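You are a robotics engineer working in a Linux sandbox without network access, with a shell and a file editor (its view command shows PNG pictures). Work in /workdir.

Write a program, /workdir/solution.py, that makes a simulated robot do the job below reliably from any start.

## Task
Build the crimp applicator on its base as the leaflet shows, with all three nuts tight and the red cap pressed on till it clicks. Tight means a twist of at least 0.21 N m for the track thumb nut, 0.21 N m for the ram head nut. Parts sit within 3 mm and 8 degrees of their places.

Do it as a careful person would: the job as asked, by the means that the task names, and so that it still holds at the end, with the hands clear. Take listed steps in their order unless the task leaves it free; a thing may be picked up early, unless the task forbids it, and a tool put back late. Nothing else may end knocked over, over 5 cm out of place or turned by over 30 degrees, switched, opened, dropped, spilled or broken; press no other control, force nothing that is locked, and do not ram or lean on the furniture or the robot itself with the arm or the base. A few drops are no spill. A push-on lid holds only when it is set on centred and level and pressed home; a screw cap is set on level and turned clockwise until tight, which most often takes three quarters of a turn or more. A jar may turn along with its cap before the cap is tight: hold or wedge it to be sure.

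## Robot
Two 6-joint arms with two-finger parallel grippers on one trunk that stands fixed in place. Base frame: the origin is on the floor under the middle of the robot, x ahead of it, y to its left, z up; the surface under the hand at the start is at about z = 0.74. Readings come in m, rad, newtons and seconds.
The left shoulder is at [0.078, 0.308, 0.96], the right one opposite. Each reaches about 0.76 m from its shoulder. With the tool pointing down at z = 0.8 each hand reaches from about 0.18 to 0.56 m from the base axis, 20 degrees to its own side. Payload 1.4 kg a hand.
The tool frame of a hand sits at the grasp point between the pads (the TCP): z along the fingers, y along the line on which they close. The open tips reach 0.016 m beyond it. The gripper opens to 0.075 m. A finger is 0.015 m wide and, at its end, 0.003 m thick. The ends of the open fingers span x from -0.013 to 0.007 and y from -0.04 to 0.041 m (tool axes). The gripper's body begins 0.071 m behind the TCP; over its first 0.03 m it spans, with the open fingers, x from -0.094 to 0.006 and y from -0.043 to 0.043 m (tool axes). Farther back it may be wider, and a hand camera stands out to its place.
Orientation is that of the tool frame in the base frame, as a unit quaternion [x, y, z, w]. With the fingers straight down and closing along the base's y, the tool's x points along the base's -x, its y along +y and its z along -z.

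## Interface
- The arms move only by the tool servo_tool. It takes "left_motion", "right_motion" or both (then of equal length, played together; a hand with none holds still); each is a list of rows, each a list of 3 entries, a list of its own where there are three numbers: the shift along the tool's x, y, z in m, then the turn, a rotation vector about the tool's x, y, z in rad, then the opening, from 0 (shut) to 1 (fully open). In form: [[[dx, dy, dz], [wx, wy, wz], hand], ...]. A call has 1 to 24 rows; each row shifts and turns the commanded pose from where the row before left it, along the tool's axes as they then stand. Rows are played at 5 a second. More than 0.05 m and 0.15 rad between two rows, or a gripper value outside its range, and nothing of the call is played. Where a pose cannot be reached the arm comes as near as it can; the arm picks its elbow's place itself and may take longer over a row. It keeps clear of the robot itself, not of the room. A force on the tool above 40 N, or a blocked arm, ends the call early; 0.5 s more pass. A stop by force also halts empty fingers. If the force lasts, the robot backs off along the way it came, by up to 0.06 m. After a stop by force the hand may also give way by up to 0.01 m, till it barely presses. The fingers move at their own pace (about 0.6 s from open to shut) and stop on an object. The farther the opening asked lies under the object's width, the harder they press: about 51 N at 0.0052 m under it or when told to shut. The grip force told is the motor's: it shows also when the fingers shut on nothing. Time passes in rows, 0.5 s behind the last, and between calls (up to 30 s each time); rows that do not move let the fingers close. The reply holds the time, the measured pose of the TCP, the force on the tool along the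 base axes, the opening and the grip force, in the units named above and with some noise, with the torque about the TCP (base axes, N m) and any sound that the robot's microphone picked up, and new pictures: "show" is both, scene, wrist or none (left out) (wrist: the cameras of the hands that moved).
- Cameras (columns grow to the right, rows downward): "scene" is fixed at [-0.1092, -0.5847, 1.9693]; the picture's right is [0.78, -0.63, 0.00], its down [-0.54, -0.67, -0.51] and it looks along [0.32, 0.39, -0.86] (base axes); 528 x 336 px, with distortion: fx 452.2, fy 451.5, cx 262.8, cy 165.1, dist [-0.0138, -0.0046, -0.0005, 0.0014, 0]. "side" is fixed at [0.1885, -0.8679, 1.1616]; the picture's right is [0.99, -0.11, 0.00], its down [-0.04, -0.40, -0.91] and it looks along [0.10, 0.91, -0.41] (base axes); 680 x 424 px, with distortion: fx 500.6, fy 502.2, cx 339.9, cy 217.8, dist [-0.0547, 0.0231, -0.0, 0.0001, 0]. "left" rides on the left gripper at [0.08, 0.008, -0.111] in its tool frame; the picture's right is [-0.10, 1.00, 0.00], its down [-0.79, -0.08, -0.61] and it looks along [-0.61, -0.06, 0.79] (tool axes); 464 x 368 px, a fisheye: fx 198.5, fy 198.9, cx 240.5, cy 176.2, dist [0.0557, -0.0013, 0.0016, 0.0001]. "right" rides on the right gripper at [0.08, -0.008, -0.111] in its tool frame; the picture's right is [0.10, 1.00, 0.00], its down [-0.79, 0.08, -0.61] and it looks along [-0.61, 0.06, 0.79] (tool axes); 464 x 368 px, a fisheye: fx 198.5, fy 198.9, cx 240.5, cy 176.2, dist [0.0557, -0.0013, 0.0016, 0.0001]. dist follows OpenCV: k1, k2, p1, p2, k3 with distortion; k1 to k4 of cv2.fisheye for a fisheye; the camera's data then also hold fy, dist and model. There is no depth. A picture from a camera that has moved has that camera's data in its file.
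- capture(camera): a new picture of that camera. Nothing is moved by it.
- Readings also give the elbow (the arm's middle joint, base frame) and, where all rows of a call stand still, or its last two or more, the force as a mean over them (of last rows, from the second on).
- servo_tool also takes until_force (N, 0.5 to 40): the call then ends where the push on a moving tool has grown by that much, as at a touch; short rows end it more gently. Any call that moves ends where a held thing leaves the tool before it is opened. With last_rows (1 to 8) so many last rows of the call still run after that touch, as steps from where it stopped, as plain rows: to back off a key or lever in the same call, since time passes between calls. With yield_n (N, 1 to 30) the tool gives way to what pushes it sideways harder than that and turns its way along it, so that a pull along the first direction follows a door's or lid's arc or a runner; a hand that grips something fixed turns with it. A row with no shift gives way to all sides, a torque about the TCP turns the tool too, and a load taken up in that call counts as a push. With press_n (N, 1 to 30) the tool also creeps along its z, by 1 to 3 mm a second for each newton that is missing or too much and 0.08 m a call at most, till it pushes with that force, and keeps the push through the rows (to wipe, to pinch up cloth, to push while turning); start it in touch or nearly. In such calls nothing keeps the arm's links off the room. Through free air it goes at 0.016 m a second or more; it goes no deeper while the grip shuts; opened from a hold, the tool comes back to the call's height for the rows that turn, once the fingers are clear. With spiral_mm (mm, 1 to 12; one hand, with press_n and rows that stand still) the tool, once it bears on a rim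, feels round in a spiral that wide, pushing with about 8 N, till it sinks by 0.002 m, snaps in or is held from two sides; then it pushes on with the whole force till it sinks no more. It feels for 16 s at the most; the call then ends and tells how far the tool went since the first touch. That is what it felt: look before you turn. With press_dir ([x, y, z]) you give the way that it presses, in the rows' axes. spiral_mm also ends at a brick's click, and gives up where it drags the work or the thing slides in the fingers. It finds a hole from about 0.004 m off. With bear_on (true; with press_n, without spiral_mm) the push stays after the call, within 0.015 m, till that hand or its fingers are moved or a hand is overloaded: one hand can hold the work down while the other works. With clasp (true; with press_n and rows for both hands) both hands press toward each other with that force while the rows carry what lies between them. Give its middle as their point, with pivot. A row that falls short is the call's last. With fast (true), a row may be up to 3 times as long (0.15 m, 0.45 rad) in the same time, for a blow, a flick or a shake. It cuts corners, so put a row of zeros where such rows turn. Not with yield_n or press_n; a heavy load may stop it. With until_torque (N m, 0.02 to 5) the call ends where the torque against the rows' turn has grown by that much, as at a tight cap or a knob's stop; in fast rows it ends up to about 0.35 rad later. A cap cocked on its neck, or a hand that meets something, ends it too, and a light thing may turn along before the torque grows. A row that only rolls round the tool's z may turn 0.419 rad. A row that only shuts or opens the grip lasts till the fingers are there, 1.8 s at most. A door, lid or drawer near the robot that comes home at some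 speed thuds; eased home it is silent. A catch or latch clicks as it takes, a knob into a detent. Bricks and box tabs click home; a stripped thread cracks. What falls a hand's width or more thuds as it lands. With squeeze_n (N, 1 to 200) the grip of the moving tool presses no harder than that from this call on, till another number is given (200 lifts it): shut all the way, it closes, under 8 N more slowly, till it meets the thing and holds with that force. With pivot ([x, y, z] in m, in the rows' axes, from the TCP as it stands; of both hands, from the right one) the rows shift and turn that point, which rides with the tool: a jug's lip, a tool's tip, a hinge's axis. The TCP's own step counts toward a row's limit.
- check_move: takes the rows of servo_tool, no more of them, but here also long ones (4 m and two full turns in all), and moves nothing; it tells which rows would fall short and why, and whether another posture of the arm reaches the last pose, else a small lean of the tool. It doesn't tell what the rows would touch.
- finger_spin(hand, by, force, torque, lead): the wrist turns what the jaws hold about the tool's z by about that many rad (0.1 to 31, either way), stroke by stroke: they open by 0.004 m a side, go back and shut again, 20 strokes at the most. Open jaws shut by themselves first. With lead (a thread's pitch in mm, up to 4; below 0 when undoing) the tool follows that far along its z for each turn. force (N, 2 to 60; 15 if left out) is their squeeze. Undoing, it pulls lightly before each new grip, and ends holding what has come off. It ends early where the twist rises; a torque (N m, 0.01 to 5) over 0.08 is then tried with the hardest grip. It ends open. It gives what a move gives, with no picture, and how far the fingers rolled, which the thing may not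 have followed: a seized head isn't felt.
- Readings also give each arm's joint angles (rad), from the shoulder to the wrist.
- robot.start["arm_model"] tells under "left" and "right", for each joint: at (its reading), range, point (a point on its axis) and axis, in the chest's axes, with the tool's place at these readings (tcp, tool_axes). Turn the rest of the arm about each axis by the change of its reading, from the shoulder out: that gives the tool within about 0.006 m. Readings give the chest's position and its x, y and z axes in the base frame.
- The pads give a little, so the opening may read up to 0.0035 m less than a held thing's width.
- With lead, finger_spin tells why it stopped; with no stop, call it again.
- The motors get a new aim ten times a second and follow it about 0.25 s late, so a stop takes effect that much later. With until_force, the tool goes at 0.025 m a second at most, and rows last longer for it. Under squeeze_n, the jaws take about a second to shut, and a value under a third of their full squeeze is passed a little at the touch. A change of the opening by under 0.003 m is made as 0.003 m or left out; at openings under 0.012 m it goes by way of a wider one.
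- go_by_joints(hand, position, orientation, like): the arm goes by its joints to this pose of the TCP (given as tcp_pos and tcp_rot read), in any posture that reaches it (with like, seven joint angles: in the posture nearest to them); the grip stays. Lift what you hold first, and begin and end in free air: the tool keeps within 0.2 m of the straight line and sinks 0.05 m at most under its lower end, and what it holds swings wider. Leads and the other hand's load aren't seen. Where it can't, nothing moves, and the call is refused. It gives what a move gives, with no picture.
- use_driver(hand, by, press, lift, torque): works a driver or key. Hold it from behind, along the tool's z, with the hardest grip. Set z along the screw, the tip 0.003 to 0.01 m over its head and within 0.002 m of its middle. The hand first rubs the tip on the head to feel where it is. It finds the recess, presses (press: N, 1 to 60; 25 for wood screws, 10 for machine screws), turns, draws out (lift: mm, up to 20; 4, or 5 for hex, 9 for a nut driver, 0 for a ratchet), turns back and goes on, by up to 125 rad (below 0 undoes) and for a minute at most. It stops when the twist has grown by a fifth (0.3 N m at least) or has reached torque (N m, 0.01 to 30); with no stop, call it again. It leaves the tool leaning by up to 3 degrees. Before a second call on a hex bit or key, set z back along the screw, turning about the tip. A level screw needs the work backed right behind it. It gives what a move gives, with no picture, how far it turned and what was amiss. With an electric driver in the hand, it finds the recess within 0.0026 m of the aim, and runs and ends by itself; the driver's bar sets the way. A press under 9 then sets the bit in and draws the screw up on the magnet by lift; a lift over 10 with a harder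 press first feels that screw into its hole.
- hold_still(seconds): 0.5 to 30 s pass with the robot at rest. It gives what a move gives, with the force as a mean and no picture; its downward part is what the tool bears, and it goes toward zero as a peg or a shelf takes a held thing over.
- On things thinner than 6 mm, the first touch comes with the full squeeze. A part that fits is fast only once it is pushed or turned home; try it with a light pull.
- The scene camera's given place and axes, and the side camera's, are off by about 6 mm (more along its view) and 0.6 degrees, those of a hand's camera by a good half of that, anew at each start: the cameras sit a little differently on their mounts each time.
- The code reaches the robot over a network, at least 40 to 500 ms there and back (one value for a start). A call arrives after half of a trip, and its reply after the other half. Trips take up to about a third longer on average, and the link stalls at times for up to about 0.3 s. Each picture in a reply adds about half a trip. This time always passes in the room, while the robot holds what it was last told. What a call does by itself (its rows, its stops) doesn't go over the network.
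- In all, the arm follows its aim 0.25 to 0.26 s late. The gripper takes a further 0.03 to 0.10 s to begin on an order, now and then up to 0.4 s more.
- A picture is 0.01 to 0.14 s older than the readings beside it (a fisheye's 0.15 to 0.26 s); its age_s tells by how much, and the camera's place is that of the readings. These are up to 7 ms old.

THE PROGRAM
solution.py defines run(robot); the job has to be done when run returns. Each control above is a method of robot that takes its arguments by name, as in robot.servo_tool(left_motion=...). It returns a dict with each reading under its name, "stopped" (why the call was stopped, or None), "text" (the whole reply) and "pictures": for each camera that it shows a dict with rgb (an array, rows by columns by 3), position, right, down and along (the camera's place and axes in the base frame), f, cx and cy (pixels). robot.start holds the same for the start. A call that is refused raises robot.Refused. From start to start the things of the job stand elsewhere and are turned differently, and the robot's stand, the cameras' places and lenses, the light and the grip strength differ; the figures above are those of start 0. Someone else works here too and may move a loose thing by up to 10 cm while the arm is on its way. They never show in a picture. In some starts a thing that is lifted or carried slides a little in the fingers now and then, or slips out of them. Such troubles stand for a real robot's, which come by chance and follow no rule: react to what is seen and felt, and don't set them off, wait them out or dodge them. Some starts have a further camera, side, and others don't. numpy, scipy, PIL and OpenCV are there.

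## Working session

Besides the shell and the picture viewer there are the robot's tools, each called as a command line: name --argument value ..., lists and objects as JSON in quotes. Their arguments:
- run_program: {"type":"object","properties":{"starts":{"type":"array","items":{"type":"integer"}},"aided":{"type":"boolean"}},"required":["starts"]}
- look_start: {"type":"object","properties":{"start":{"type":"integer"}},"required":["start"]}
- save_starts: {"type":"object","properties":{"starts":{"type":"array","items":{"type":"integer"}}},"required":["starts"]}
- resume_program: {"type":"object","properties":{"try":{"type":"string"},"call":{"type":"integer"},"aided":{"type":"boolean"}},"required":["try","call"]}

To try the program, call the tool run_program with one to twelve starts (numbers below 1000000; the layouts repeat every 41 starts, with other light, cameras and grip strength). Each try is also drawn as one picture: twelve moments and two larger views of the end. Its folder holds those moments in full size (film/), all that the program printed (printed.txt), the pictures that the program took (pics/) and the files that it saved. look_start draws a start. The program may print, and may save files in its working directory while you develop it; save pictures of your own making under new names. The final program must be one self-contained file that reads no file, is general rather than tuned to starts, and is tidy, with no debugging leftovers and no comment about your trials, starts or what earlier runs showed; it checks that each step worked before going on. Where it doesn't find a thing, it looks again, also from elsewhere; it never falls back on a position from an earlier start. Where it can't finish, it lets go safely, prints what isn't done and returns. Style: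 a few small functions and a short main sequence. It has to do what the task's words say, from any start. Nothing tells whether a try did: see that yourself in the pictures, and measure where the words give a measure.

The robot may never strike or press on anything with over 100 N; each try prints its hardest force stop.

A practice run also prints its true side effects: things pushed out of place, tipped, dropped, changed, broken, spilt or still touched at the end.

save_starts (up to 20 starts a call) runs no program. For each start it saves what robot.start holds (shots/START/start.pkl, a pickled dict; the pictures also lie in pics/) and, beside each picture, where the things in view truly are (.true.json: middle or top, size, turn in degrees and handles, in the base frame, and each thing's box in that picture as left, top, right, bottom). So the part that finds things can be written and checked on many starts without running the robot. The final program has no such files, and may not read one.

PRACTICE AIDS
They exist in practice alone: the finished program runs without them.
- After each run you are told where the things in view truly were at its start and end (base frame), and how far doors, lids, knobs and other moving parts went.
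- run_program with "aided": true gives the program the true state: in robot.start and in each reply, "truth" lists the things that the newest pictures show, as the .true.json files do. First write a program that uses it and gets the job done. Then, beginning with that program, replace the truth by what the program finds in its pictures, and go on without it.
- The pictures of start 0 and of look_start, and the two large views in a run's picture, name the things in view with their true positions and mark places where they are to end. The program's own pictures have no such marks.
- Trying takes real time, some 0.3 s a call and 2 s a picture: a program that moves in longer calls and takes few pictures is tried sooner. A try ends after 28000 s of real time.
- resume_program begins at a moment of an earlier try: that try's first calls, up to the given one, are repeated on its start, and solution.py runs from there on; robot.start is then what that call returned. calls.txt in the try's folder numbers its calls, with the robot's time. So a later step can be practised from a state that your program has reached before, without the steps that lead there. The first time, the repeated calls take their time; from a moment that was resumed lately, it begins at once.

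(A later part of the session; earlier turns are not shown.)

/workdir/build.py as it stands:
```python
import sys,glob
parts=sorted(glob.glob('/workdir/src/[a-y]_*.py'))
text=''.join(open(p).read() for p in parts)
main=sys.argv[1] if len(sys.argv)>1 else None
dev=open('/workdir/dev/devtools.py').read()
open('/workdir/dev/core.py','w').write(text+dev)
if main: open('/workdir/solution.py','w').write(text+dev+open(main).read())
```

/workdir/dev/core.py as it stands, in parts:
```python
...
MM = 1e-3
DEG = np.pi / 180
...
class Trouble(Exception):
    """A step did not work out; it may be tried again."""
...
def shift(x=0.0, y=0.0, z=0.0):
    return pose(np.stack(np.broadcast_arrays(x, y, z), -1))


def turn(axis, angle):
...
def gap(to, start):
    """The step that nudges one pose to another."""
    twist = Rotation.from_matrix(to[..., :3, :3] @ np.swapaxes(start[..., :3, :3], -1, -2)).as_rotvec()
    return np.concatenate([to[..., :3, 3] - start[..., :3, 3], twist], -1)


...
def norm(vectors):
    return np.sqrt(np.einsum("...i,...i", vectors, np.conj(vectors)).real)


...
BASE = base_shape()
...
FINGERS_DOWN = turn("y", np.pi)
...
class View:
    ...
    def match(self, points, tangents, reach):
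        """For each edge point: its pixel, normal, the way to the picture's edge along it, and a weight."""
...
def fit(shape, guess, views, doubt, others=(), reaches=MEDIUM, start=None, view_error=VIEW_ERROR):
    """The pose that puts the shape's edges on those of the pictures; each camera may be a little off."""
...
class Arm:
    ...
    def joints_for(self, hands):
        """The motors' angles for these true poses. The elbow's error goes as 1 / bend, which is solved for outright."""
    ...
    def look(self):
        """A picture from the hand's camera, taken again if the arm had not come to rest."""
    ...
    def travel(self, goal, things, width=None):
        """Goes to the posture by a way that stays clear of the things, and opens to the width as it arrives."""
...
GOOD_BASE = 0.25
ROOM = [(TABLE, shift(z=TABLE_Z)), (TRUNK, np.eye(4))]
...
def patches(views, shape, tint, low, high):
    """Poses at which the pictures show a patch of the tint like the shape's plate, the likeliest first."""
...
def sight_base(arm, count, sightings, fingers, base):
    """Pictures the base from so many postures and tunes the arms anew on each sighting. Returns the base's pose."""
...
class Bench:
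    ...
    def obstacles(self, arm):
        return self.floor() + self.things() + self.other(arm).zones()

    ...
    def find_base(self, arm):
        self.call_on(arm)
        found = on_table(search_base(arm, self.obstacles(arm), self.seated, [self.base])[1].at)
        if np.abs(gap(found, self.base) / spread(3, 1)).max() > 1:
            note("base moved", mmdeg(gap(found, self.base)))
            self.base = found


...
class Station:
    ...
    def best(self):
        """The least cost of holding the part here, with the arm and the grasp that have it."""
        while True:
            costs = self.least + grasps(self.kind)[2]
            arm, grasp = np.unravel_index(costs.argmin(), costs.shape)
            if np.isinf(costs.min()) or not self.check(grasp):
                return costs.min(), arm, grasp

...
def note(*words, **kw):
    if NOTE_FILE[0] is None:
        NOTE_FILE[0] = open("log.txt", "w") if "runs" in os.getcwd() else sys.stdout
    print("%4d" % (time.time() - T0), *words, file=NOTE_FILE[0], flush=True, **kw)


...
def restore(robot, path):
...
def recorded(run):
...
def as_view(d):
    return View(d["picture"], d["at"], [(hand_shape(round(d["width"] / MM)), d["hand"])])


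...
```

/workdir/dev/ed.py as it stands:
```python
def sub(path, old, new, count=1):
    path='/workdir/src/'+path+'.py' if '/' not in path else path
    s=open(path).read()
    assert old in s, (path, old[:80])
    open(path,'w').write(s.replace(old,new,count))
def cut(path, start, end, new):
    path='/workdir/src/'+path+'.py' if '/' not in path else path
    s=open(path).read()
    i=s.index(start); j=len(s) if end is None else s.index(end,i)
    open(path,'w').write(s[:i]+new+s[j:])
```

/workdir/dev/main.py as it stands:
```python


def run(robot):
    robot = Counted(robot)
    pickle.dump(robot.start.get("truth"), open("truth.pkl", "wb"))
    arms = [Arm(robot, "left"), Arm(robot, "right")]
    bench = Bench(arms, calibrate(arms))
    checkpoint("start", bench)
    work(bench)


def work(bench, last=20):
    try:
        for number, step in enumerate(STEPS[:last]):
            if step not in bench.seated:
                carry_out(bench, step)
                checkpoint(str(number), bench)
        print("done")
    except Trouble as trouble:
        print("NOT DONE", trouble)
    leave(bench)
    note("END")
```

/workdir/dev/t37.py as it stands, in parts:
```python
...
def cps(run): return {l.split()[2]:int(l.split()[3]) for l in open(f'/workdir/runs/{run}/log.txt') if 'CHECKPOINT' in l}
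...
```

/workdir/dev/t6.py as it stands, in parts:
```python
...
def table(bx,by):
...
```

View /workdir/v/a.png

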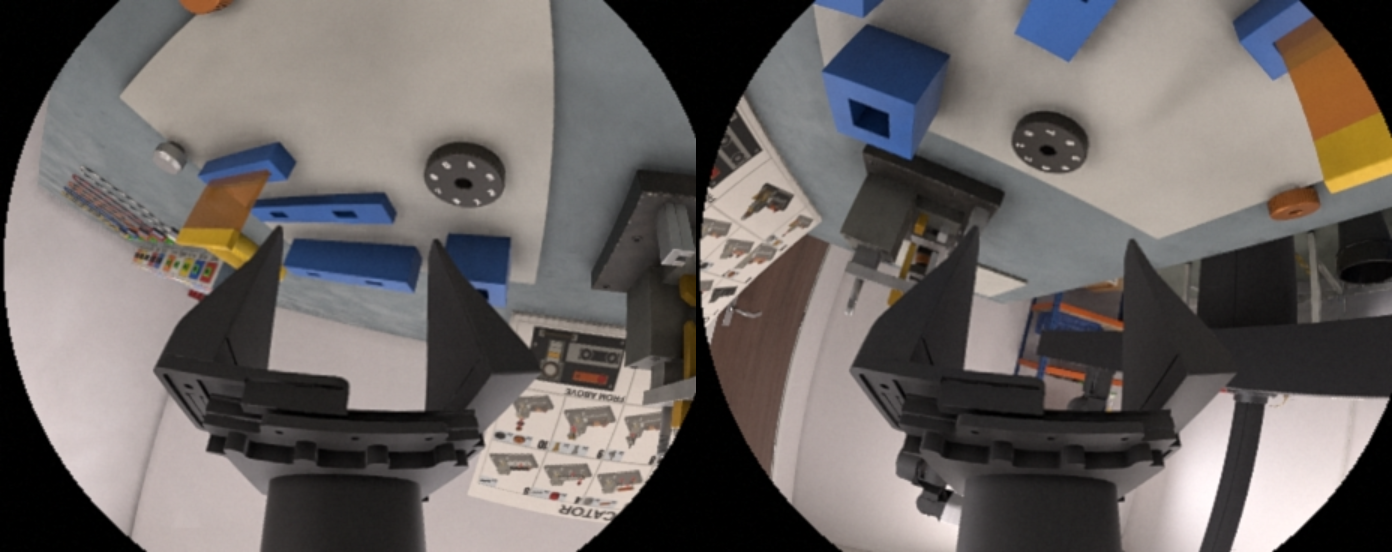

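```bash
cd /workdir && awk '/STEP 16 wire dial attempt 1$/,0' runs/068_start244/log.txt | grep "search\|base moved" | cut -c1-220 | head -24; cat src/f_calibrate.py; grep -h "^ *[0-9]* search" runs/0[56]*/log.txt | wc -l; grep "base moved" runs/0[56]*/log.txt | grep -v 068_start244 | cut -c1-140
```

```text
1106 search 0.47303019253123446 0.4961693747001782 57 [ 0.72 -0.06  0.82]
1106 base moved [ 234.7  -126.68    0.      0.      0.     -1.11]
1174 search 0.40822796509393533 0.3239089022861438 178 [ 0.74 -0.06  0.76]
1174 base moved [25.06 -1.76  0.    0.    0.   -1.93]
1237 search 0.43982406540595514 0.42689098889314675 158 [ 0.74 -0.06  0.76]
1237 base moved [-3.14 -1.59  0.    0.    0.    0.09]
1299 search 0.4570336927321981 0.4137253274722975 147 [ 0.74 -0.06  0.76]
1354 search 0.45294520946782213 0.31141396510748215 162 [ 0.74 -0.06  0.76]


# ---------------------------------------------------------------- finding the base and tuning the arms on it

GOOD_BASE = 0.25
ROOM = [(TABLE, shift(z=TABLE_Z)), (TRUNK, np.eye(4))]


def top_view(view, xs, ys, height):
    """The picture laid flat on a level plane, rows along x; NaN where the plane is not seen."""
    points = np.stack(np.broadcast_arrays(xs[:, None], ys, height), -1)
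    pixels = view.project(points)
    shown = view.within(pixels)
    shown[shown] = ~hidden(view.eye, points[shown], placed_planes(view.riders), -4 * MM)
    return np.where(shown[..., None], sample(view.image, pixels), np.nan)


def patches(views, shape, tint, low, high):
    """Poses at which the pictures show a patch of the tint like the shape's plate, the likeliest first."""
    cell = 4 * MM
    xs, ys = (np.arange(a, b, cell) for a, b in zip(low, high))
    greys = np.log(np.array([top_view(view, xs, ys, TABLE_Z + shape.corners[0][:, 2].max()) for view in views]) + 5) @ tint
    counts = np.isfinite(greys).sum(0)
    grey = np.nansum(greys, 0) / np.maximum(counts, 1)
    grey = np.where(counts, np.clip(grey - np.median(grey[counts > 0]), -0.1, 0.6), 0).astype(np.float32)
    grid = np.stack(np.meshgrid(*[np.arange(-55, 56) * cell] * 2, indexing="ij"), -1)
    found = []
    for yaw in np.arange(-30, 31, 3) * DEG:
        local = grid @ turn("z", yaw)[:2, :2]
        outside = [np.maximum(local - each.max(0)[:2], each.min(0)[:2] - local).max(-1) for each in shape.corners]
        inner = (outside[0] < 0) & np.all([each > 8 * MM for each in outside[1:]], 0)
        outer = (outside[0] > 0) & (outside[0] < 25 * MM)
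        scores = cv2.filter2D(grey, -1, inner / inner.sum() - 0.7 * outer / outer.sum(), borderType=cv2.BORDER_CONSTANT)
        i, j = np.unravel_index(scores.argmax(), scores.shape)
        found.append((scores.max(), shift(xs[i], ys[j], TABLE_Z) @ turn("z", yaw)))
    return [at for _, at in sorted(found, key=lambda item: -item[0])[:4]]


def fit_base(view, guesses, radius, seated=()):
    """The base's pose near one of the guesses, with the parts of the given steps on it."""
    def screens(at):
        return [(step.kind.shape, at @ step.seat) for step in seated]

    doubt, zooms = spread(15, 4), (0,) if radius < 15 else (-0.09, -0.045, 0, 0.045, 0.09)
    guesses = [pose(zoom * (guess[:3, 3] - view.eye)) @ guess for guess in guesses for zoom in zooms]
    starts = [view.slid(BASE, guess, radius, screens(guess)) for guess in guesses]
    fits = [fit(BASE, start, [view], doubt, screens(start), WIDE, view_error=spread(0.02, 0.01)) for start in starts]
    best = max(fits, key=lambda found: found.support)
    return fit(BASE, best.at, [view], doubt, screens(best.at), MEDIUM, view_error=spread(0.2, 0.07))


def on_table(at):
    return shift(*at[:2, 3], TABLE_Z) @ turn("z", heading(at))


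def tuning_postures(arm, base, things, count):
    """Postures, as unlike each other as can be, from which the camera has a good view of the base."""
    hands = lookouts(arm.sign)
    keep = (norm((hands @ arm.mount)[:, :3, 3] - base[:3, 3]) < 0.32) & (hands[:, 2, 3] > TABLE_Z + 0.15)
    hands = hands[keep & (hands[:, 2, 2] < -0.6) & (arm.sign * (hands[:, 1, 3] - base[1, 3]) < 0.08)][:1500]
    hands = hands[carry(hands, hand_with_camera(75).vertices)[..., 2].min(1) > TABLE_Z + 0.135]
    hands = hands[(arm.would_see(hands, carry(base, BASE.points[::25])).mean(1) > 0.85) & (arm.leeway(hands) > 0.03)]
    joints = arm.joints_for(hands)
    joints = joints[(joints[:, 2] > 0.7) & (arm.bulk(joints, things) >= 15 * MM)]
    chosen = [arm.joints]
    for _ in range(min(count, len(joints))):
        apart = norm((joints[:, None] - chosen) * [2, 2, 1.5, 1, 1.5, 0.6]).min(1)
        chosen.append(joints[apart.argmax()])
    note("tuning from", len(joints))
    return shortest_tour(chosen[0], chosen[1:])


def shortest_tour(start, postures):
    tour = [start]
    while postures:
        tour.append(postures.pop(int(np.argmin(norm(np.array(postures) - tour[-1])))))
    return tour[1:]


def root(information):
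    values, vectors = np.linalg.eigh((information + information.T) / 2)
    return (vectors * np.sqrt(np.maximum(values, 0))).T


def tune(sightings, fingers, base):
    """Sets the arms' tunings so that all their sightings agree on one level base. Returns it and the misses."""
    arms = [arm for arm in sightings if sightings[arm]]
    data = [[np.array(column) for column in zip(*sightings[arm])] for arm in arms]

    def level_base(values):
        return nudged(base, [values[0], values[1], 0, 0, 0, values[2]])

    def misses(values):
        for arm, tuning, (joints, slack, seen, _) in zip(arms, values[3:].reshape(-1, 30), data):
            cameras = arm.hand_at(joints, slack, tuning) @ nudged(arm.told_mount, tuning[24:])
            yield gap(cameras @ seen, level_base(values))

    def residuals(values):
        parts = [values[:3]]
        for arm, tuning, miss, (*_, weights) in zip(arms, values[3:].reshape(-1, 30), misses(values), data):
            at_work = np.array([-0.3 * arm.sign, 0.5, 1.4, 1.24, 0, 0])
            astray = gap(arm.hand_at(at_work, 0.0, tuning), raised(forward(arm.sign, at_work), 2 * MM))[:3]
            parts += [(tuning - USUAL_TUNING) / TUNING_DOUBT, astray / (2.4 * MM), (weights @ miss[..., None]).ravel()]
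            if arm in fingers:
                seen, weight = fingers[arm]
                parts.append(weight @ gap(nudged(arm.told_mount, tuning[24:]) @ seen, np.eye(4)))
        return np.concatenate(parts)

    values = least_squares(residuals, np.concatenate([np.zeros(3)] + [arm.tuning for arm in arms]), loss="soft_l1",
                           f_scale=2, x_scale=np.r_[0.01, 0.01, 0.02, np.tile(TUNING_DOUBT, len(arms))], ftol=1e-4).x
    for arm, tuning in zip(arms, values[3:].reshape(-1, 30)):
        arm.tuning = tuning
    return level_base(values), np.vstack(list(misses(values)))


def fit_fingers(arm, views):
    """The hand's pose in the camera's frame, from its fingers' edges, and how firmly they tell it."""
    shape, copies = hand_shape(75), [view.moved(arm.mount) for view in views]
    starts = [view.slid(shape, np.eye(4), 16, twists=(0,)) for view in copies[:3]]
    found = max((fit(shape, np.eye(4), copies, spread(3.5, 0.5), (), WIDE, start, spread(0.02, 0.01)) for start in starts),
                key=lambda found: found.support)
    note(arm.side, "fingers", gap(found.at, np.eye(4)) * 1e3, found.support)
    blur = inverse(np.eye(6) + found.information * spread(0.3, 0.2) ** 2) @ found.information
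    return inverse(arm.mount) @ found.at, root(blur)


def park(arm, things):
    goal = PARKED + [-0.45 * arm.sign, 0, 0, 0, 0, 0]
    if norm(arm.joints - goal) > 0.1:
        arm.travel(goal, things)


def search_base(arm, things, seated=(), guesses=()):
    """Looks for the base from high over the middle of the table. Returns the view and the fit."""
    for x, pitch, yaw in ((0.38, -24, 0), (0.42, -37, 0), (0.41, -24, 0.3), (0.35, -22, -0.3), (0.44, -34, 0.6)):
        hand = shift(x, -0.07 * arm.sign, 0.95) @ turn("z", yaw * arm.sign) @ turn("y", pitch * DEG) @ FINGERS_DOWN
        arm.travel(arm.joints_for(hand), things)
        view = arm.look()
        found = fit_base(view, [*guesses, *patches([view], BASE, (0, 0, -1), (0.22, -0.36), (0.8, 0.4))], 22, seated)
        note("search", found.support, found.likeness, found.count, found.at[:3, 3])
        if found.support > GOOD_BASE:
            return view, found
    raise Trouble("the base is not to be seen")


def sight_base(arm, count, sightings, fingers, base):
    """Pictures the base from so many postures and tunes the arms anew on each sighting. Returns the base's pose."""
    view, found = search_base(arm, ROOM, guesses=[] if base is None else [base])
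    base = on_table(found.at) if base is None else base
    things, views = ROOM + [(BASE, base), (LEAFLET, base)], []
    for joints in [None] + tuning_postures(arm, base, things, count):
        if joints is not None:
            if arm.room(joints) < 0:
                continue
            arm.travel(joints, things)
            view = arm.look()
            found = fit_base(view, [base], 20 if len(views) < 5 else 8)
        note(arm.side, round(found.support, 2), found.count, gap(found.at, base) * 1e3) if found.support < 0.35 else None
        views.append(view)
        if found.support > GOOD_BASE:
            sightings[arm].append((arm.joints, arm.slack, inverse(view.at) @ found.at, root(found.information)))
            if len(views) >= 3 and arm not in fingers:
                fingers[arm] = fit_fingers(arm, views)
            base = tune(sightings, fingers, base)[0]
    park(arm, things)
    return base


def tuning_round(arms):
    sightings, fingers, base = {arm: [] for arm in arms}, {}, None
    for arm in arms:
        park(arm, ROOM)
    for arm, count in ((arms[0], 9), (arms[1], 9), (arms[0], 0)):
        base = sight_base(arm, count, sightings, fingers, base)
    for _ in range(3):
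        base, misses = tune(sightings, fingers, base)
        misses = norm(misses[:, :3])
        note("misses", misses * 1e3)
        if misses.max() < 2.5 * MM and min(len(seen) for seen in sightings.values()) >= 8:
            return base
        arm, number = [(arm, i) for arm in arms for i in range(len(sightings[arm]))][misses.argmax()]
        del sightings[arm][number]
    raise Trouble("the sightings of the base do not agree")


def calibrate(arms):
    """Tunes both arms on the base and returns its pose; starts afresh if the base is moved meanwhile."""
    for _ in range(5):
        try:
            return tuning_round(arms)
        except MISHAPS as trouble:
            note("TROUBLE", trouble)
            print(f"tuning: {trouble}")
    raise Trouble("the arms could not be tuned on the base")
755
runs/050_start47/log.txt:2674 base moved [ 301.87 -182.25    0.      0.      0.    -15.72]
runs/050_start47/log.txt:2764 base moved [ 76.79 -54.25   0.     0.     0.    -0.81]
runs/050_start47/log.txt:2837 base moved [-150.06   67.16    0.      0.      0.     13.75]
runs/050_start47/log.txt:2928 base moved [62.93 25.52  0.    0.    0.    2.49]
runs/050_start47/log.txt:2982 base moved [-64.08 -25.52   0.     0.     0.    -2.82]
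runs/050_start47/log.txt:3039 base moved [ 67.   -12.01   0.     0.     0.   -11.44]
runs/050_start47/log.txt:3087 base moved [-64.89  12.69   0.     0.     0.    11.85]
runs/050_start47/log.txt:3167 base moved [82.13 17.81  0.    0.    0.    1.81]
runs/050_start62/log.txt: 794 base moved [ 14.67 -10.73   0.     0.     0.     0.49]
runs/050_start62/log.txt: 809 base moved [-13.82  11.61   0.     0.     0.    -0.23]
runs/050_start62/log.txt:1076 base moved [ 19.93 -15.88   0.     0.     0.    -0.17]
runs/050_start62/log.txt:1093 base moved [-19.13  16.9    0.     0.     0.     0.13]
runs/050_start62/log.txt:1267 base moved [-1.91 -3.2   0.    0.    0.    0.01]
runs/052_start103/log.txt: 253 base moved [ 9.55 -9.17  0.    0.    0.   -0.1 ]
runs/052_start103/log.txt: 273 base moved [-9.45  9.7   0.    0.    0.    0.1 ]
runs/062_start218/log.txt: 309 base moved [-6.75 18.39  0.    0.    0.   11.91]
runs/062_start218/log.txt: 335 base moved [ 280.88 -183.86    0.      0.      0.    -20.24]
runs/062_start218/log.txt: 368 base moved [50.91 32.59  0.    0.    0.    6.97]
runs/062_start218/log.txt: 446 base moved [ 34.95   3.08   0.     0.     0.   -10.05]
runs/062_start218/log.txt: 532 base moved [-14.03   6.52   0.     0.     0.     0.75]
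```

```bash
cd /workdir && python - <<'EOF'
import glob,re,numpy as np
rows=[]
for p in sorted(glob.glob('runs/0[56]*/log.txt')):
    cal=True
    for l in open(p):
        if 'STEP' in l or 'CHECKPOINT' in l: cal=False
        m=re.match(r'\s*\d+ search (\S+) (\S+) (\d+) \[(.*)\]',l)
        if m: rows.append((p.split('/')[1],cal,float(m[1]),float(m[2]),int(m[3]),*map(float,m[4].split())))
for cal in (True,False):
    a=np.array([r[2:] for r in rows if r[1]==cal])
    print(cal,len(a)); print(np.percentile(a,[0,1,2,5,50,95,99,100],axis=0).round(2))
for r in rows:
    if r[4]<330 or abs(r[7]-0.74)>0.015 or r[2]<0.3: print(r[0],r[1],np.round(r[2:],2).tolist())
EOF
```

```text
True 278
[[ 1.8000e-01  4.0000e-02  6.1200e+02  4.2000e-01 -1.1000e-01  6.8000e-01]
 [ 2.0000e-01  1.2000e-01  6.9002e+02  4.2000e-01 -1.0000e-01  7.0000e-01]
 [ 2.2000e-01  1.5000e-01  7.1262e+02  4.2000e-01 -9.0000e-02  7.0000e-01]
 [ 3.0000e-01  3.9000e-01  7.3670e+02  4.3000e-01 -8.0000e-02  7.3000e-01]
 [ 4.3000e-01  5.4000e-01  8.1450e+02  4.9000e-01  0.0000e+00  7.4000e-01]
 [ 5.1000e-01  6.2000e-01  8.4200e+02  5.9000e-01  1.2000e-01  7.6000e-01]
 [ 5.5000e-01  6.6000e-01  8.4846e+02  7.8000e-01  1.4000e-01  7.6000e-01]
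 [ 5.8000e-01  6.8000e-01  8.5000e+02  8.0000e-01  1.7000e-01  7.7000e-01]]
False 477
[[ 1.2000e-01  6.0000e-02  5.7000e+01  4.0000e-01 -1.2000e-01  6.6000e-01]
 [ 1.7000e-01  1.3000e-01  1.6152e+02  4.2000e-01 -8.0000e-02  6.9000e-01]
 [ 2.0000e-01  1.7000e-01  2.1268e+02  4.2000e-01 -8.0000e-02  7.1000e-01]
 [ 2.5000e-01  2.5000e-01  3.0300e+02  4.2000e-01 -8.0000e-02  7.3000e-01]
 [ 4.2000e-01  5.3000e-01  5.9700e+02  4.9000e-01  1.0000e-02  7.4000e-01]
 [ 4.9000e-01  6.2000e-01  8.3000e+02  7.4000e-01  1.2000e-01  7.4000e-01]
 [ 5.2000e-01  6.4000e-01  8.3700e+02  8.3000e-01  1.2000e-01  7.7000e-01]
 [ 5.5000e-01  6.7000e-01  8.3900e+02  8.6000e-01  1.4000e-01  8.2000e-01]]
050_start47 True [0.26, 0.16, 670.0, 0.8, -0.03, 0.72]
050_start47 True [0.18, 0.16, 784.0, 0.78, 0.0, 0.73]
050_start47 True [0.2, 0.21, 809.0, 0.74, 0.0, 0.74]
050_start47 True [0.22, 0.12, 711.0, 0.76, 0.0, 0.73]
050_start47 True [0.22, 0.18, 720.0, 0.68, -0.1, 0.71]
050_start47 True [0.23, 0.13, 612.0, 0.7, -0.02, 0.75]
050_start47 True [0.22, 0.19, 805.0, 0.78, -0.01, 0.71]
050_start47 True [0.21, 0.08, 782.0, 0.78, -0.02, 0.68]
050_start47 False [0.36, 0.27, 240.0, 0.79, -0.06, 0.72]
050_start47 False [0.32, 0.21, 150.0, 0.86, -0.12, 0.66]
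050_start47 False [0.36, 0.32, 195.0, 0.71, -0.05, 0.77]
050_start47 False [0.39, 0.39, 221.0, 0.71, -0.05, 0.77]
050_start47 False [0.33, 0.35, 240.0, 0.78, -0.06, 0.73]
050_start47 False [0.37, 0.36, 202.0, 0.72, -0.05, 0.77]
050_start47 False [0.29, 0.28, 370.0, 0.8, -0.03, 0.71]
050_start53 False [0.37, 0.49, 303.0, 0.49, 0.02, 0.74]
050_start53 False [0.37, 0.5, 303.0, 0.48, 0.02, 0.74]
050_start53 False [0.37, 0.51, 303.0, 0.49, 0.02, 0.74]
050_start53 False [0.38, 0.5, 304.0, 0.48, 0.02, 0.74]
050_start53 False [0.37, 0.52, 291.0, 0.49, 0.02, 0.74]
050_start53 False [0.36, 0.51, 300.0, 0.49, 0.02, 0.74]
050_start53 False [0.4, 0.53, 316.0, 0.48, 0.02, 0.74]
050_start55 True [0.41, 0.5, 794.0, 0.49, -0.01, 0.76]
050_start55 True [0.42, 0.55, 848.0, 0.5, 0.03, 0.76]
050_start60 False [0.29, 0.45, 466.0, 0.49, -0.03, 0.74]
050_start60 False [0.26, 0.34, 452.0, 0.49, -0.03, 0.74]
050_start62 True [0.36, 0.47, 800.0, 0.5, -0.01, 0.71]
050_start62 False [0.35, 0.45, 605.0, 0.55, -0.05, 0.76]
050_start62 False [0.18, 0.17, 477.0, 0.53, -0.05, 0.8]
050_start62 False [0.36, 0.44, 522.0, 0.56, -0.05, 0.76]
051_start65 True [0.47, 0.55, 832.0, 0.49, -0.11, 0.76]
052_start103 True [0.41, 0.49, 795.0, 0.51, -0.01, 0.7]
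052_start103 False [0.4, 0.5, 759.0, 0.55, -0.04, 0.76]
052_start78 True [0.34, 0.47, 846.0, 0.49, 0.04, 0.76]
052_start78 False [0.25, 0.34, 437.0, 0.49, 0.01, 0.74]
052_start78 False [0.24, 0.36, 432.0, 0.49, 0.02, 0.74]
052_start78 False [0.25, 0.28, 437.0, 0.49, 0.02, 0.74]
052_start78 False [0.25, 0.33, 435.0, 0.49, 0.01, 0.74]
052_start78 False [0.35, 0.5, 318.0, 0.48, 0.01, 0.74]
052_start93 False [0.36, 0.56, 313.0, 0.43, 0.03, 0.74]
052_start93 False [0.39, 0.57, 313.0, 0.42, 0.03, 0.74]
052_start96 True [0.37, 0.52, 792.0, 0.49, -0.01, 0.76]
052_start96 True [0.4, 0.55, 847.0, 0.5, 0.03, 0.76]
052_start96 False [0.39, 0.51, 320.0, 0.48, 0.02, 0.74]
055_start103 True [0.41, 0.49, 795.0, 0.51, -0.01, 0.7]
055_start133 True [0.44, 0.48, 782.0, 0.59, 0.08, 0.76]
055_start144 True [0.23, 0.29, 806.0, 0.5, -0.01, 0.7]
055_start144 True [0.23, 0.32, 809.0, 0.5, -0.0, 0.7]
055_start144 True [0.42, 0.5, 821.0, 0.51, -0.01, 0.71]
055_start96 True [0.38, 0.51, 791.0, 0.49, -0.01, 0.76]
058_start152 False [0.3, 0.46, 474.0, 0.42, -0.06, 0.74]
058_start152 False [0.3, 0.4, 470.0, 0.42, -0.06, 0.74]
058_start156 True [0.34, 0.46, 838.0, 0.53, 0.04, 0.76]
058_start158 False [0.42, 0.55, 328.0, 0.44, 0.02, 0.74]
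058_start162 True [0.36, 0.5, 831.0, 0.49, 0.09, 0.76]
058_start174 True [0.41, 0.52, 753.0, 0.59, 0.09, 0.76]
058_start96 True [0.38, 0.53, 791.0, 0.49, -0.01, 0.76]
058_start96 True [0.39, 0.55, 847.0, 0.5, 0.03, 0.76]
061_start210 False [0.49, 0.55, 304.0, 0.49, 0.02, 0.74]
061_start212 True [0.43, 0.52, 798.0, 0.54, -0.05, 0.76]
061_start215 True [0.47, 0.52, 775.0, 0.6, 0.08, 0.76]
061_start218 True [0.22, 0.12, 659.0, 0.77, -0.02, 0.72]
061_start218 True [0.19, 0.12, 741.0, 0.78, 0.0, 0.7]
061_start218 True [0.19, 0.04, 696.0, 0.78, 0.0, 0.73]
061_start219 True [0.38, 0.46, 787.0, 0.5, -0.01, 0.76]
061_start219 True [0.4, 0.51, 848.0, 0.5, 0.04, 0.76]
062_start218 False [0.19, 0.2, 219.0, 0.48, 0.11, 0.73]
062_start218 False [0.13, 0.13, 447.0, 0.42, 0.08, 0.74]
062_start218 False [0.14, 0.06, 457.0, 0.49, 0.13, 0.73]
062_start218 False [0.33, 0.3, 160.0, 0.48, 0.14, 0.75]
062_start218 False [0.22, 0.23, 225.0, 0.5, 0.14, 0.72]
062_start218 False [0.12, 0.08, 503.0, 0.45, 0.06, 0.7]
062_start218 False [0.14, 0.11, 319.0, 0.4, 0.1, 0.77]
062_start218 False [0.16, 0.14, 217.0, 0.44, 0.12, 0.73]
062_start218 False [0.36, 0.29, 239.0, 0.76, -0.05, 0.73]
062_start218 False [0.23, 0.14, 460.0, 0.82, -0.0, 0.7]
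062_start218 False [0.22, 0.2, 598.0, 0.81, -0.0, 0.71]
062_start218 False [0.2, 0.24, 555.0, 0.81, -0.05, 0.71]
062_start218 False [0.19, 0.23, 424.0, 0.81, -0.03, 0.72]
062_start218 False [0.19, 0.07, 623.0, 0.78, 0.01, 0.7]
062_start218 False [0.28, 0.23, 433.0, 0.81, -0.01, 0.71]
062_start218 False [0.24, 0.18, 498.0, 0.77, -0.03, 0.73]
062_start218 False [0.22, 0.18, 635.0, 0.81, -0.0, 0.71]
062_start218 False [0.21, 0.16, 572.0, 0.83, -0.01, 0.68]
062_start218 False [0.33, 0.3, 347.0, 0.84, -0.01, 0.67]
062_start218 False [0.25, 0.18, 518.0, 0.77, -0.01, 0.74]
062_start218 False [0.24, 0.21, 623.0, 0.82, -0.0, 0.71]
062_start218 False [0.21, 0.13, 543.0, 0.78, -0.01, 0.74]
062_start218 False [0.31, 0.26, 298.0, 0.83, -0.0, 0.69]
062_start218 False [0.23, 0.2, 504.0, 0.78, -0.03, 0.73]
062_start218 False [0.22, 0.18, 614.0, 0.77, -0.0, 0.74]
062_start218 False [0.21, 0.14, 567.0, 0.83, -0.01, 0.68]
062_start218 False [0.28, 0.27, 274.0, 0.83, -0.0, 0.69]
065_start220 True [0.45, 0.5, 826.0, 0.57, 0.02, 0.72]
065_start220 False [0.48, 0.46, 208.0, 0.59, 0.02, 0.74]
065_start221 True [0.25, 0.33, 813.0, 0.49, -0.09, 0.75]
065_start222 True [0.46, 0.5, 831.0, 0.5, -0.09, 0.76]
065_start223 False [0.29, 0.44, 468.0, 0.54, -0.03, 0.74]
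065_start226 True [0.44, 0.51, 796.0, 0.5, -0.01, 0.7]
065_start229 True [0.37, 0.49, 833.0, 0.48, -0.11, 0.77]
067_start235 True [0.5, 0.6, 718.0, 0.59, -0.02, 0.76]
067_start235 False [0.45, 0.51, 306.0, 0.59, -0.03, 0.74]
067_start236 False [0.41, 0.53, 297.0, 0.49, 0.02, 0.74]
068_start242 True [0.48, 0.58, 826.0, 0.49, 0.03, 0.76]
068_start244 True [0.45, 0.54, 822.0, 0.49, 0.09, 0.76]
068_start244 False [0.47, 0.5, 57.0, 0.72, -0.06, 0.82]
068_start244 False [0.41, 0.32, 178.0, 0.74, -0.06, 0.76]
068_start244 False [0.44, 0.43, 158.0, 0.74, -0.06, 0.76]
068_start244 False [0.46, 0.41, 147.0, 0.74, -0.06, 0.76]
068_start244 False [0.45, 0.31, 162.0, 0.74, -0.06, 0.76]
```

```bash
cd /workdir/dev && cat > e36.py <<'EOF'
from ed import *
sub('f_calibrate', "best = max(fits, key=lambda found: found.support)\n    return fit(BASE, best.at", "best = max(fits, key=base_worth)\n    return fit(BASE, best.at")
sub('f_calibrate', '''def fit_base(view, guesses, radius, seated=()):''', '''def base_worth(found):
    """The merit of a fit of the base; a few edges may fit anything, such as a drawing on the leaflet."""
    return found.merit * min(found.count / 300, 1)


def fit_base(view, guesses, radius, seated=()):''')
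cut('f_calibrate', 'def search_base(', 'def sight_base(', '''def spot_base(view, seated, last):
    """The base's fit in the view, or None. If it was seen before, it is still on the table and not far from there."""
    window = ((0.22, -0.36), (0.8, 0.4)) if last is None else last[:2, 3] + [(-0.19, -0.25), (0.19, 0.25)]
    found = fit_base(view, patches([view], BASE, (0, 0, -1), *window) + ([] if last is None else [last]), 22, seated)
    note("search", found.support, found.likeness, found.count, found.at[:3, 3])
    is_near = last is None or norm(gap(found.at, last)[:3] / (0.13, 0.13, 0.06)) < 1
    return found if is_near and found.support > GOOD_BASE and base_worth(found) > 0.55 else None


def search_base(arm, things, seated, last):
    """Looks for the base from high over the middle of the table. Returns the view and the fit."""
    for x, pitch, yaw in ((0.38, -24, 0), (0.42, -37, 0), (0.41, -24, 0.3), (0.35, -22, -0.3), (0.44, -34, 0.6)):
        hand = shift(x, -0.07 * arm.sign, 0.95) @ turn("z", yaw * arm.sign) @ turn("y", pitch * DEG) @ FINGERS_DOWN
        arm.travel(arm.joints_for(hand), things)
        view = arm.look()
        if found := spot_base(view, seated, last):
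            return view, found
    raise Trouble("the base is not to be seen")


''')
sub('f_calibrate', "search_base(arm, ROOM, guesses=[] if base is None else [base])", "search_base(arm, ROOM, (), base)")
sub('g_bench', "search_base(arm, self.obstacles(arm), self.seated, [self.base])", "search_base(arm, self.obstacles(arm), self.seated, self.base)")
EOF
python e36.py && cd .. && python build.py dev/main.py && cd dev && cat > t91.py <<'EOF'
"""Finding the base again in the recorded search views, as it stands and as if it had been moved."""
from t37 import *
import glob, multiprocessing as mp
core.note=lambda *a:None
def one(run):
    out=[]; c=cps(run); rng=np.random.default_rng(1)
    if 'start' not in c: return out
    V=[d for d in recorded(run) if d['call']>c['start'] and abs(d['hand'][2,3]-0.95)<0.02 and abs(abs(d['hand'][1,3])-0.07)<0.015 and abs(d['hand'][0,3]-0.38)<0.015 and abs(d['hand'][2,2]+0.913)<0.03]
    for d in V[:5 if '244' in run else 2]:
        k=max((n for n in c if c[n]<d['call']),key=lambda n:c[n])
        try: bench=restore(Rb,f'/workdir/runs/{run}/cp_{k}.pkl')
        except Exception: continue
        res=[]
        for moved in (0,0.03,0.09):
            a=rng.uniform(0,7); last=shift(moved*np.cos(a),moved*np.sin(a))@bench.base@turn('z',rng.normal()*moved*1.5)
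            f=spot_base(as_view(d),bench.seated,last)
            res.append(None if f is None else (round(base_worth(f),2),round(norm(gap(f.at,bench.base)[:3])/MM,1)))
        out.append((run,k,d['call'],res))
    return out
if __name__=='__main__':
    runs=[p.split('/')[-2] for p in sorted(glob.glob('/workdir/runs/06[1578]*_start*/views.pkl'))]
    with mp.Pool(2) as p: res=sum(p.map(one,runs,1),[])
    print(len(res))
    for r in res:
        if '244' in r[0] or any(x is None or x[1]>4 for x in r[3]): print(r[:3],[x and tuple(map(float,x)) for x in r[3]])
EOF
export OMP_NUM_THREADS=1; time python t91.py
```

```text
60
('065_start220', '6', 402) [None, None, None]
('068_start244', 'start', 57) [(1.06, 1.7), (1.06, 1.7), (1.06, 1.7)]
('068_start244', '13', 576) [(1.07, 1.8), (1.08, 1.8), (1.07, 1.8)]
('068_start244', '15', 666) [(1.06, 2.6), (1.06, 2.7), (1.06, 2.7)]
('068_start244', '15', 714) [(1.07, 1.9), (1.07, 1.9), (1.07, 1.9)]
('068_start244', '15', 767) [(1.02, 2.6), (1.02, 2.6), (1.02, 2.6)]
real	3m43.835s
user	7m5.176s
sys	0m4.065s
```

```bash
cd /workdir && grep -h -B7 -A8 "TROUBLE the base is not where" runs/065_start220/log.txt runs/065_start223/log.txt | grep -v reach | cut -c1-150; grep -c "base is not where" runs/06[0178]*/printed.txt | grep -v ":0"; grep -h -A12 "STEP 13" runs/065_start220/log.txt | cut -c1-170 | head -40
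```

```text
 576   ends 1.17 0.80 68
 581   base first 0.28 0.44 0.3
 581   base 0.44 51 [ -3.3  -10.82   1.62  -0.22   0.39  -0.63]
 581   held 0.53 like 0.80 86 [ 0.1   0.08 -0.12  0.1   0.75 -0.06]
 584   peck aim [ 0.05 -0.04 -0.16] got [ -0.28 105.72   6.21] h -26.5 F [-1.3 21.4  5.1]
 595   base first 0.17 0.13 0.2
 595   base 0.2 49 [-2.8   1.09  2.96 -0.   -0.05 -0.17]
 595 TROUBLE the base is not where it was 
 595 STEP 7 feed track attempt 1
 601 search 0.4823295188090246 0.4624229577871469 208 [0.59 0.02 0.74]
 603   slid? 0.29/0.34 0.37/0.48 [ 1.02 -0.46 -8.11 -0.49  6.15  0.22]
 603   held 0.29 like 0.34 85 [-0.76  0.17 -0.59  0.51  0.13 -0.63]
 607   base 0.54 325 [0.23 0.99 0.87 0.19 0.14 0.13]
 608   slid? 0.26/0.30 0.35/0.54 [-0.06 -0.51 -4.21  0.12  8.31  1.21]
 608   held 0.26 like 0.30 84 [-0.51  0.24 -0.75  0.22  2.52 -0.08]
 612   peck aim [-0.08 -0.01 -0.18] got [ 2.87 -8.47 -0.48] h 3.6 F [-3.7  0.7  3. ]
--
 683   shut [ 0.25 -1.22 -3.58  0.49  0.24 -0.03] width 41.8 of 42.0
 685   slid? 0.33/0.71 0.34/0.73 [ 2.82 -0.02  1.36 -0.51 -1.46  0.48]
 685   held 0.33 like 0.71 87 [ 2.92 -0.02  0.63 -0.52 -1.73  0.54]
 687   lifted [ 1.15  0.74 27.69  0.91 -0.08 -0.45] [ 0.9  1.2 -4.4] w 41.8
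 687   ends 1.05 0.66 86
 692   base first 0.23 0.24 0.22
 692   base 0.24 41 [-2.32 -2.47  1.97  0.15  0.06 -0.13]
 695 TROUBLE the base is not where it was 
 695 STEP 7 feed track attempt 1
 702 search 0.2902842370850492 0.4436091561602731 468 [ 0.54 -0.03  0.74]
 704   slid? 0.46/0.78 0.47/0.79 [-0.04 -0.11  1.01 -0.34  1.68 -0.49]
 704   held 0.46 like 0.78 88 [ 0.15 -0.13  0.6  -0.14  1.81 -0.39]
 707   base 0.41 345 [ 0.09 -0.81  1.29  0.15  0.27  0.07]
 708   slid? 0.44/0.75 0.46/0.75 [ 0.45  0.02 -0.76 -0.51  0.47  0.27]
 708   held 0.44 like 0.75 85 [ 0.23  0.09 -0.81  0.17  1.    0.47]
 710   peck aim [-0.06 -0.03 -0.18] got [-1.05 -4.39 -0.42] h -1.6 F [0.6 0.7 2.7]
1151 STEP 13 ram attempt 0
1153 TROUBLE the right camera can't get a view 
1153 STEP 13 ram attempt 1
1153 TROUBLE the right camera can't get a view 
1153 STEP 13 ram attempt 2
1153 TROUBLE the right camera can't get a view 
1153 STEP 13 ram attempt 3
1158 search 0.4562409727286353 0.5681319081394893 399 [0.59 0.02 0.74]
1171 board 0.7627025509138103 [ 0.8   0.13  0.   -0.    0.    0.1 ]
1186 board 0.4513890858095089 [-0.32  0.32  0.   -0.01 -0.    0.02]
1197 parts ram 0.87 [1,-195] t0 | wire crimper 0.92 [42,-285] t0 | insulation crimper 0.71 [42,-355] t0 | wire dial 0.91 [-115,-174] t2 | insulation dial 1.02 [-92,-247] 
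1207   choices 13 [(1.49, 0.5, 0.71, 'L', 0), (1.43, 0.5, 0.71, 'L', 0), (0.98, 0.3, 0.41, 'L', 1), (0.69, 0.28, 0.4, 'f', 1)]
1207   examined ram 0.50 like 0.71 333 moved 0.6 True 
1208 plan ram share 0.0 lean 0 3.9 [('right', 0, 2, -45.0, 0, [0.62, -0.03, 0.78], [0.0, 0.0, 1.0])]
1212   hover 0.51 like 0.65 143 [-0.08 -0.32  0.78  0.01 -0.22  0.18]
1213    reach [ 2.66  0.66 -0.49  0.15  0.18  0.11] [-1.4  0.1  0.6]
1213    reach [ 0.57 -0.09 -0.03 -0.02 -0.   -0.1 ] [-0.9  1.1  0.6]
1214   shut [ 0.47 -0.21  0.06  0.04 -0.03 -0.08] width 27.7 of 28.0
1215   held 0.57 like 0.73 118 [-1.21  0.13  0.09 -0.01 -0.5   0.1 ]
```

```bash
cd /workdir && awk '/STEP 7 feed track attempt 0/,/CHECKPOINT 7/' runs/065_start220/log.txt | cut -c1-200; sed -n '1,150p' src/e_arm.py
```

```text
 557 STEP 7 feed track attempt 0
 563   choices 18 [(1.41, 0.39, 0.7, 'L', 0), (1.37, 0.38, 0.68, 'L', 0), (1.32, 0.41, 0.75, 'f', 2), (1.32, 0.39, 0.69, 'L', 0)]
 563   examined feed track 0.39 like 0.70 245 moved 1.6 True 
 564 plan feed track share 0.0 lean 0 3.3 [('left', 0, 0, 22.5, 0, [0.57, 0.07, 0.78], [0.0, 0.0, 1.0])]
 567   hover 0.49 like 0.81 93 [-2.9  -0.14 -1.51  0.05  0.03 -0.4 ]
 569    reach [ 0.6  -0.35 -2.66 -0.08 -0.05  0.22] [-0.4  1.7  3.5]
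 570    reach [ 0.6  -0.21 -2.36  0.03  0.24  0.08] [0.2 0.5 2.1]
 571    reach [ 0.76 -0.59 -1.96  0.18  0.28  0.07] [-0.2  2.1  3.4]
 572   shut [ 0.99 -1.46 -1.78  0.47  0.45  0.12] width 41.6 of 42.0
 574   held 0.44 like 0.73 86 [ 1.17 -0.28  0.78 -0.4  -0.13  0.21]
 575   lifted [-1.49  0.83 26.38  0.63  0.27 -0.17] [-0.4  0.7 -4.1] w 41.6
 576   ends 1.17 0.80 68
 581   base first 0.28 0.44 0.3
 581   base 0.44 51 [ -3.3  -10.82   1.62  -0.22   0.39  -0.63]
 581   held 0.53 like 0.80 86 [ 0.1   0.08 -0.12  0.1   0.75 -0.06]
 584   peck aim [ 0.05 -0.04 -0.16] got [ -0.28 105.72   6.21] h -26.5 F [-1.3 21.4  5.1]
 595   base first 0.17 0.13 0.2
 595   base 0.2 49 [-2.8   1.09  2.96 -0.   -0.05 -0.17]
 595 TROUBLE the base is not where it was 
 595 STEP 7 feed track attempt 1
 601 search 0.4823295188090246 0.4624229577871469 208 [0.59 0.02 0.74]
 603   slid? 0.29/0.34 0.37/0.48 [ 1.02 -0.46 -8.11 -0.49  6.15  0.22]
 603   held 0.29 like 0.34 85 [-0.76  0.17 -0.59  0.51  0.13 -0.63]
 607   base 0.54 325 [0.23 0.99 0.87 0.19 0.14 0.13]
 608   slid? 0.26/0.30 0.35/0.54 [-0.06 -0.51 -4.21  0.12  8.31  1.21]
 608   held 0.26 like 0.30 84 [-0.51  0.24 -0.75  0.22  2.52 -0.08]
 612   peck aim [-0.08 -0.01 -0.18] got [ 2.87 -8.47 -0.48] h 3.6 F [-3.7  0.7  3. ]
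 615   peck aim [-0.08 -0.01 -0.18] got [-2.31 -2.24 -0.36] h -13.1 F [ 4.  -0.6  2.2]
 619   lower [-3.07 -4.51 -0.37] h 19.9 F [-3.9  3.4  8.4]
 622   lower [-1.25 -1.76 -0.12] h -2.7 F [ 0.7 -0.2  2.7]
 626   base 0.48 453 [0.81 1.25 0.99 0.23 0.05 0.14]
 626   seat 82 [-0.41 -0.1  -1.49 -0.05 -0.43  0.25] like 0.78 [0.59 0.4  0.33 0.24 0.24 0.25 0.24 0.22 0.16 0.23 0.25 0.29 0.3  0.29 0.19]
 626   ends 1.44 1.02 76
 626 CHECKPOINT 7 415


# ---------------------------------------------------------------- one arm

FRICTION = np.array([0.17, 0.8, 0.33, 0.22, 0.25, 0.2]) * DEG
STIFFNESS = np.array([80.0, 80, 80, 20, 12, 10])
BACKLASH = 0.16 * DEG
SHOULDER = np.array([0, 1, 0, 0, 0, 0])
PARKED = np.array([0, 0.1, 1.62, 1.42, 0, 0])
# An arm's joint zeros, sag, backlash, offset, stand and camera mount: their usual values, and the doubts about them.
USUAL_TUNING = np.r_[0, -0.6, 0.4, 0, 0, 0, 0, 0.06, 0, 0.45, 0.45, np.zeros(11), -0.5, np.zeros(7)] * DEG
TUNING_DOUBT = np.r_[np.array([0.5, 0.9, 0.9, 2.5, 1.5, 2.5, 0.01, 0.04, 0.07, 0.25, 0.3, 0.01]) * DEG,
                     np.array([0.2, 0.04, 0.04, 0.04, 0.04, 0.1]) * DEG, spread(20, 0.4), spread(3.5, 0.4)]


class Arm:
    def __init__(self, robot, side):
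        self.robot, self.side, self.sign = robot, side, {"right": 1, "left": -1}[side]
        self.tuning, self.slack, self.droop = USUAL_TUNING, np.zeros(6), np.zeros(6)
        self.joints, self.grip, self.load, self.stop, self.heard = None, 1.0, None, "", ""
        self.trail, self.setbacks = [], []  # the stops of its last journey; poses from which things went wrong
        self.adrift = np.inf                # the calls since the commanded pose was last known exactly
        self.read(robot.start)
        self.aim = self.errand = forward(self.sign, self.joints)
        self.told_mount = inverse(self.aim) @ camera_pose(robot.start["pictures"][side])
        self.sight = View(robot.start["pictures"][side], self.told_mount)

    def read(self, reply):
        """Takes in a reply; the joint angles are sharpened with the finer reading of the hand's pose."""
        self.reply = reply
        angles = np.array(reply[self.side + "_joint angles"])[[0, 1, 3, 4, 5, 6]] - [0, 0, 0, 0, np.pi / 2, 0]
        joints = angles * [self.sign, 1, 1, 1, self.sign, self.sign]
        told = pose(reply[self.side + "_tcp_pos"], Rotation.from_quat(reply[self.side + "_tcp_rot"]).as_matrix())
        noise = np.r_[spread(0.1, 0.07), np.full(6, 0.04 * DEG)]
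        rates = np.vstack([jacobian(self.sign, joints), np.eye(6)]) / noise[:, None]
        errors = np.r_[gap(told, forward(self.sign, joints)), np.zeros(6)] / noise
        self.pass_through(joints + np.linalg.lstsq(rates, errors, rcond=None)[0])
        self.width, self.force = reply[self.side + "_width"], np.array(reply[self.side + "_wrist_force"])

    def call(self, tool, **arguments):
        try:
            reply = getattr(self.robot, tool)(**arguments)
        except self.robot.Refused as refusal:
            raise Trouble(f"the {self.side} arm refused a move: {refusal}") from None
        self.adrift += 1
        self.heard += " ".join(line for line in reply["text"].split("\n") if line.startswith("heard"))
        if "heard" in reply["text"]:
            note("  ", [line for line in reply["text"].split("\n") if "heard" in line])
        return reply

    def pass_through(self, joints):
        if self.joints is not None:
            self.slack = np.clip(self.slack + (joints - self.joints) / BACKLASH, -1, 1)
        self.joints = joints

    def errors(self, joints, slack, tuning):
        """How far the joints truly are from their readings; the hand's offset comes about through them, too."""
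        offsets = (backward(self.sign, pose(tuning[18:21] / 1000) @ forward(self.sign, joints)) - joints) * 1000
        return tuning[:6] + tuning[6:12] * weight_levers(joints) - tuning[12:18] * slack + offsets

    def stand(self, tuning):
        foot = pose(shoulder(self.sign))
        return nudged(foot, np.r_[0, 0, 0, tuning[21:24]]) @ inverse(foot)

    def hand_at(self, joints, slack=0.0, tuning=None):
        """Where the hand truly is when the motors read these angles."""
        tuning = self.tuning if tuning is None else tuning
        return self.stand(tuning) @ forward(self.sign, joints + self.errors(joints, slack, tuning))

    def joints_for(self, hands):
        """The motors' angles for these true poses. The elbow's error goes as 1 / bend, which is solved for outright."""
        true = joints = backward(self.sign, inverse(self.stand(self.tuning)) @ hands)
        for _ in range(3):
            errors = self.errors(joints, 0.0, self.tuning)
            true_bend, bend, error = true[..., 2] - ELBOW_BEND, joints[..., 2] - ELBOW_BEND, errors[..., 2]
            with np.errstate(invalid="ignore"):
                rest = (np.sqrt(true_bend ** 2 - 4 * error * bend) - true_bend) / 2 + error
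            joints = true - errors + rest[..., None] * [0, -0.5, 1, -0.5, 0, 0]
        return joints

    def room(self, joints):
        """How far the joints are from their ends; the greater the hand's offset, the less the arm can be stretched."""
        return np.fmin(joint_room(joints), joints[..., 2] - ELBOW_BEND - np.sqrt(norm(self.tuning[18:21]) / 0.1))

    def leeway(self, hands):
        """The room of the joints for these poses, by the motors' readings and in truth."""
        return np.minimum(self.room(self.joints_for(hands)), joint_room(backward(self.sign, hands)) + 0.02)

    def reach(self, hand):
        joints = self.joints_for(hand)
        if self.room(joints) < -0.08:
            raise Trouble(f"the {self.side} arm can't reach there")
        return joints

    def wariness(self, hands):
        """What it costs to hold the hand again as it was held when things went wrong."""
        return sum(2.0 * (norm(apart[:, :2, 3]) < 0.045) * (norm(apart[:, :3, :3].reshape(-1, 9)) < 0.3)
                   for apart in (hands - bad for bad in self.setbacks))

    @property
    def hand(self):
        return self.hand_at(self.joints, self.slack)

    @property
    def mount(self):
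        return nudged(self.told_mount, self.tuning[24:])

    def would_see(self, hands, points):
        """For each pose of the open hand and each point: whether the camera would have it in its picture."""
        local, sight = carry(inverse(hands), points).reshape(-1, 3), self.sight.moved(self.mount)
        shown = sight.within(sight.project(local), 12)
        shown[shown] = ~hidden(sight.eye, local[shown], hand_shape(75).planes, -3 * MM)
        return shown.reshape(len(hands), -1)

    def body(self):
        """The hand and what it holds, as things in the room."""
        things = [(hand_with_camera(round(self.width / MM)), self.hand)]
        return things + [(self.load.shape, self.hand @ self.load.in_hand)] if self.load else things

    def zones(self):
        return [(LINK_ZONE, at) for at in links(self.sign, self.joints)] + [(HAND_ZONE, self.hand)]

    def look(self):
        """A picture from the hand's camera, taken again if the arm had not come to rest."""
        for _ in range(4):
            before = self.joints
            reply = self.call("servo_tool", **{self.side + "_motion": [[[0, 0, 0], [0, 0, 0], self.grip]]}, show="wrist")
            self.read(reply)
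            if np.abs(self.joints - before).max() < 0.5 * DEG:
                break
            note("  not at rest", (self.joints - before) / DEG)
        picture = reply["pictures"][self.side]
        record(self, reply)
        riders = [(hand_shape(round(self.width / MM)), self.hand)]
        if self.load:
            riders.append((self.load.shape, self.hand @ self.load.in_hand))
        return View(picture, self.hand @ self.mount, riders)

    def send(self, aims, grip=None, rest=2, **options):
        """Plays the motor aims as rows, with one grip for all or one for each. Returns whether all were played."""
        targets = list(forward(self.sign, np.reshape(aims, (-1, 6))))
        grips = np.clip(np.broadcast_to(self.grip if grip is None else grip, max(len(targets), 1)), 0, 1).tolist()
        limits = np.array([0.048, 0.145]) * (3 if options.get("fast") else 1)
        last, rows, self.grip, self.stop = self.aim, [], grips[-1], ""
        for target, opening in zip(targets, grips):
            start, way = last, gap(target, last)
            count = int((norm(way.reshape(2, 3)) / limits).max()) + 1
            for i in range(count):
                following = nudged(start, way * (i + 1) / count)
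                last, step = following, gap(inverse(last) @ following, np.eye(4)).round(7)
```

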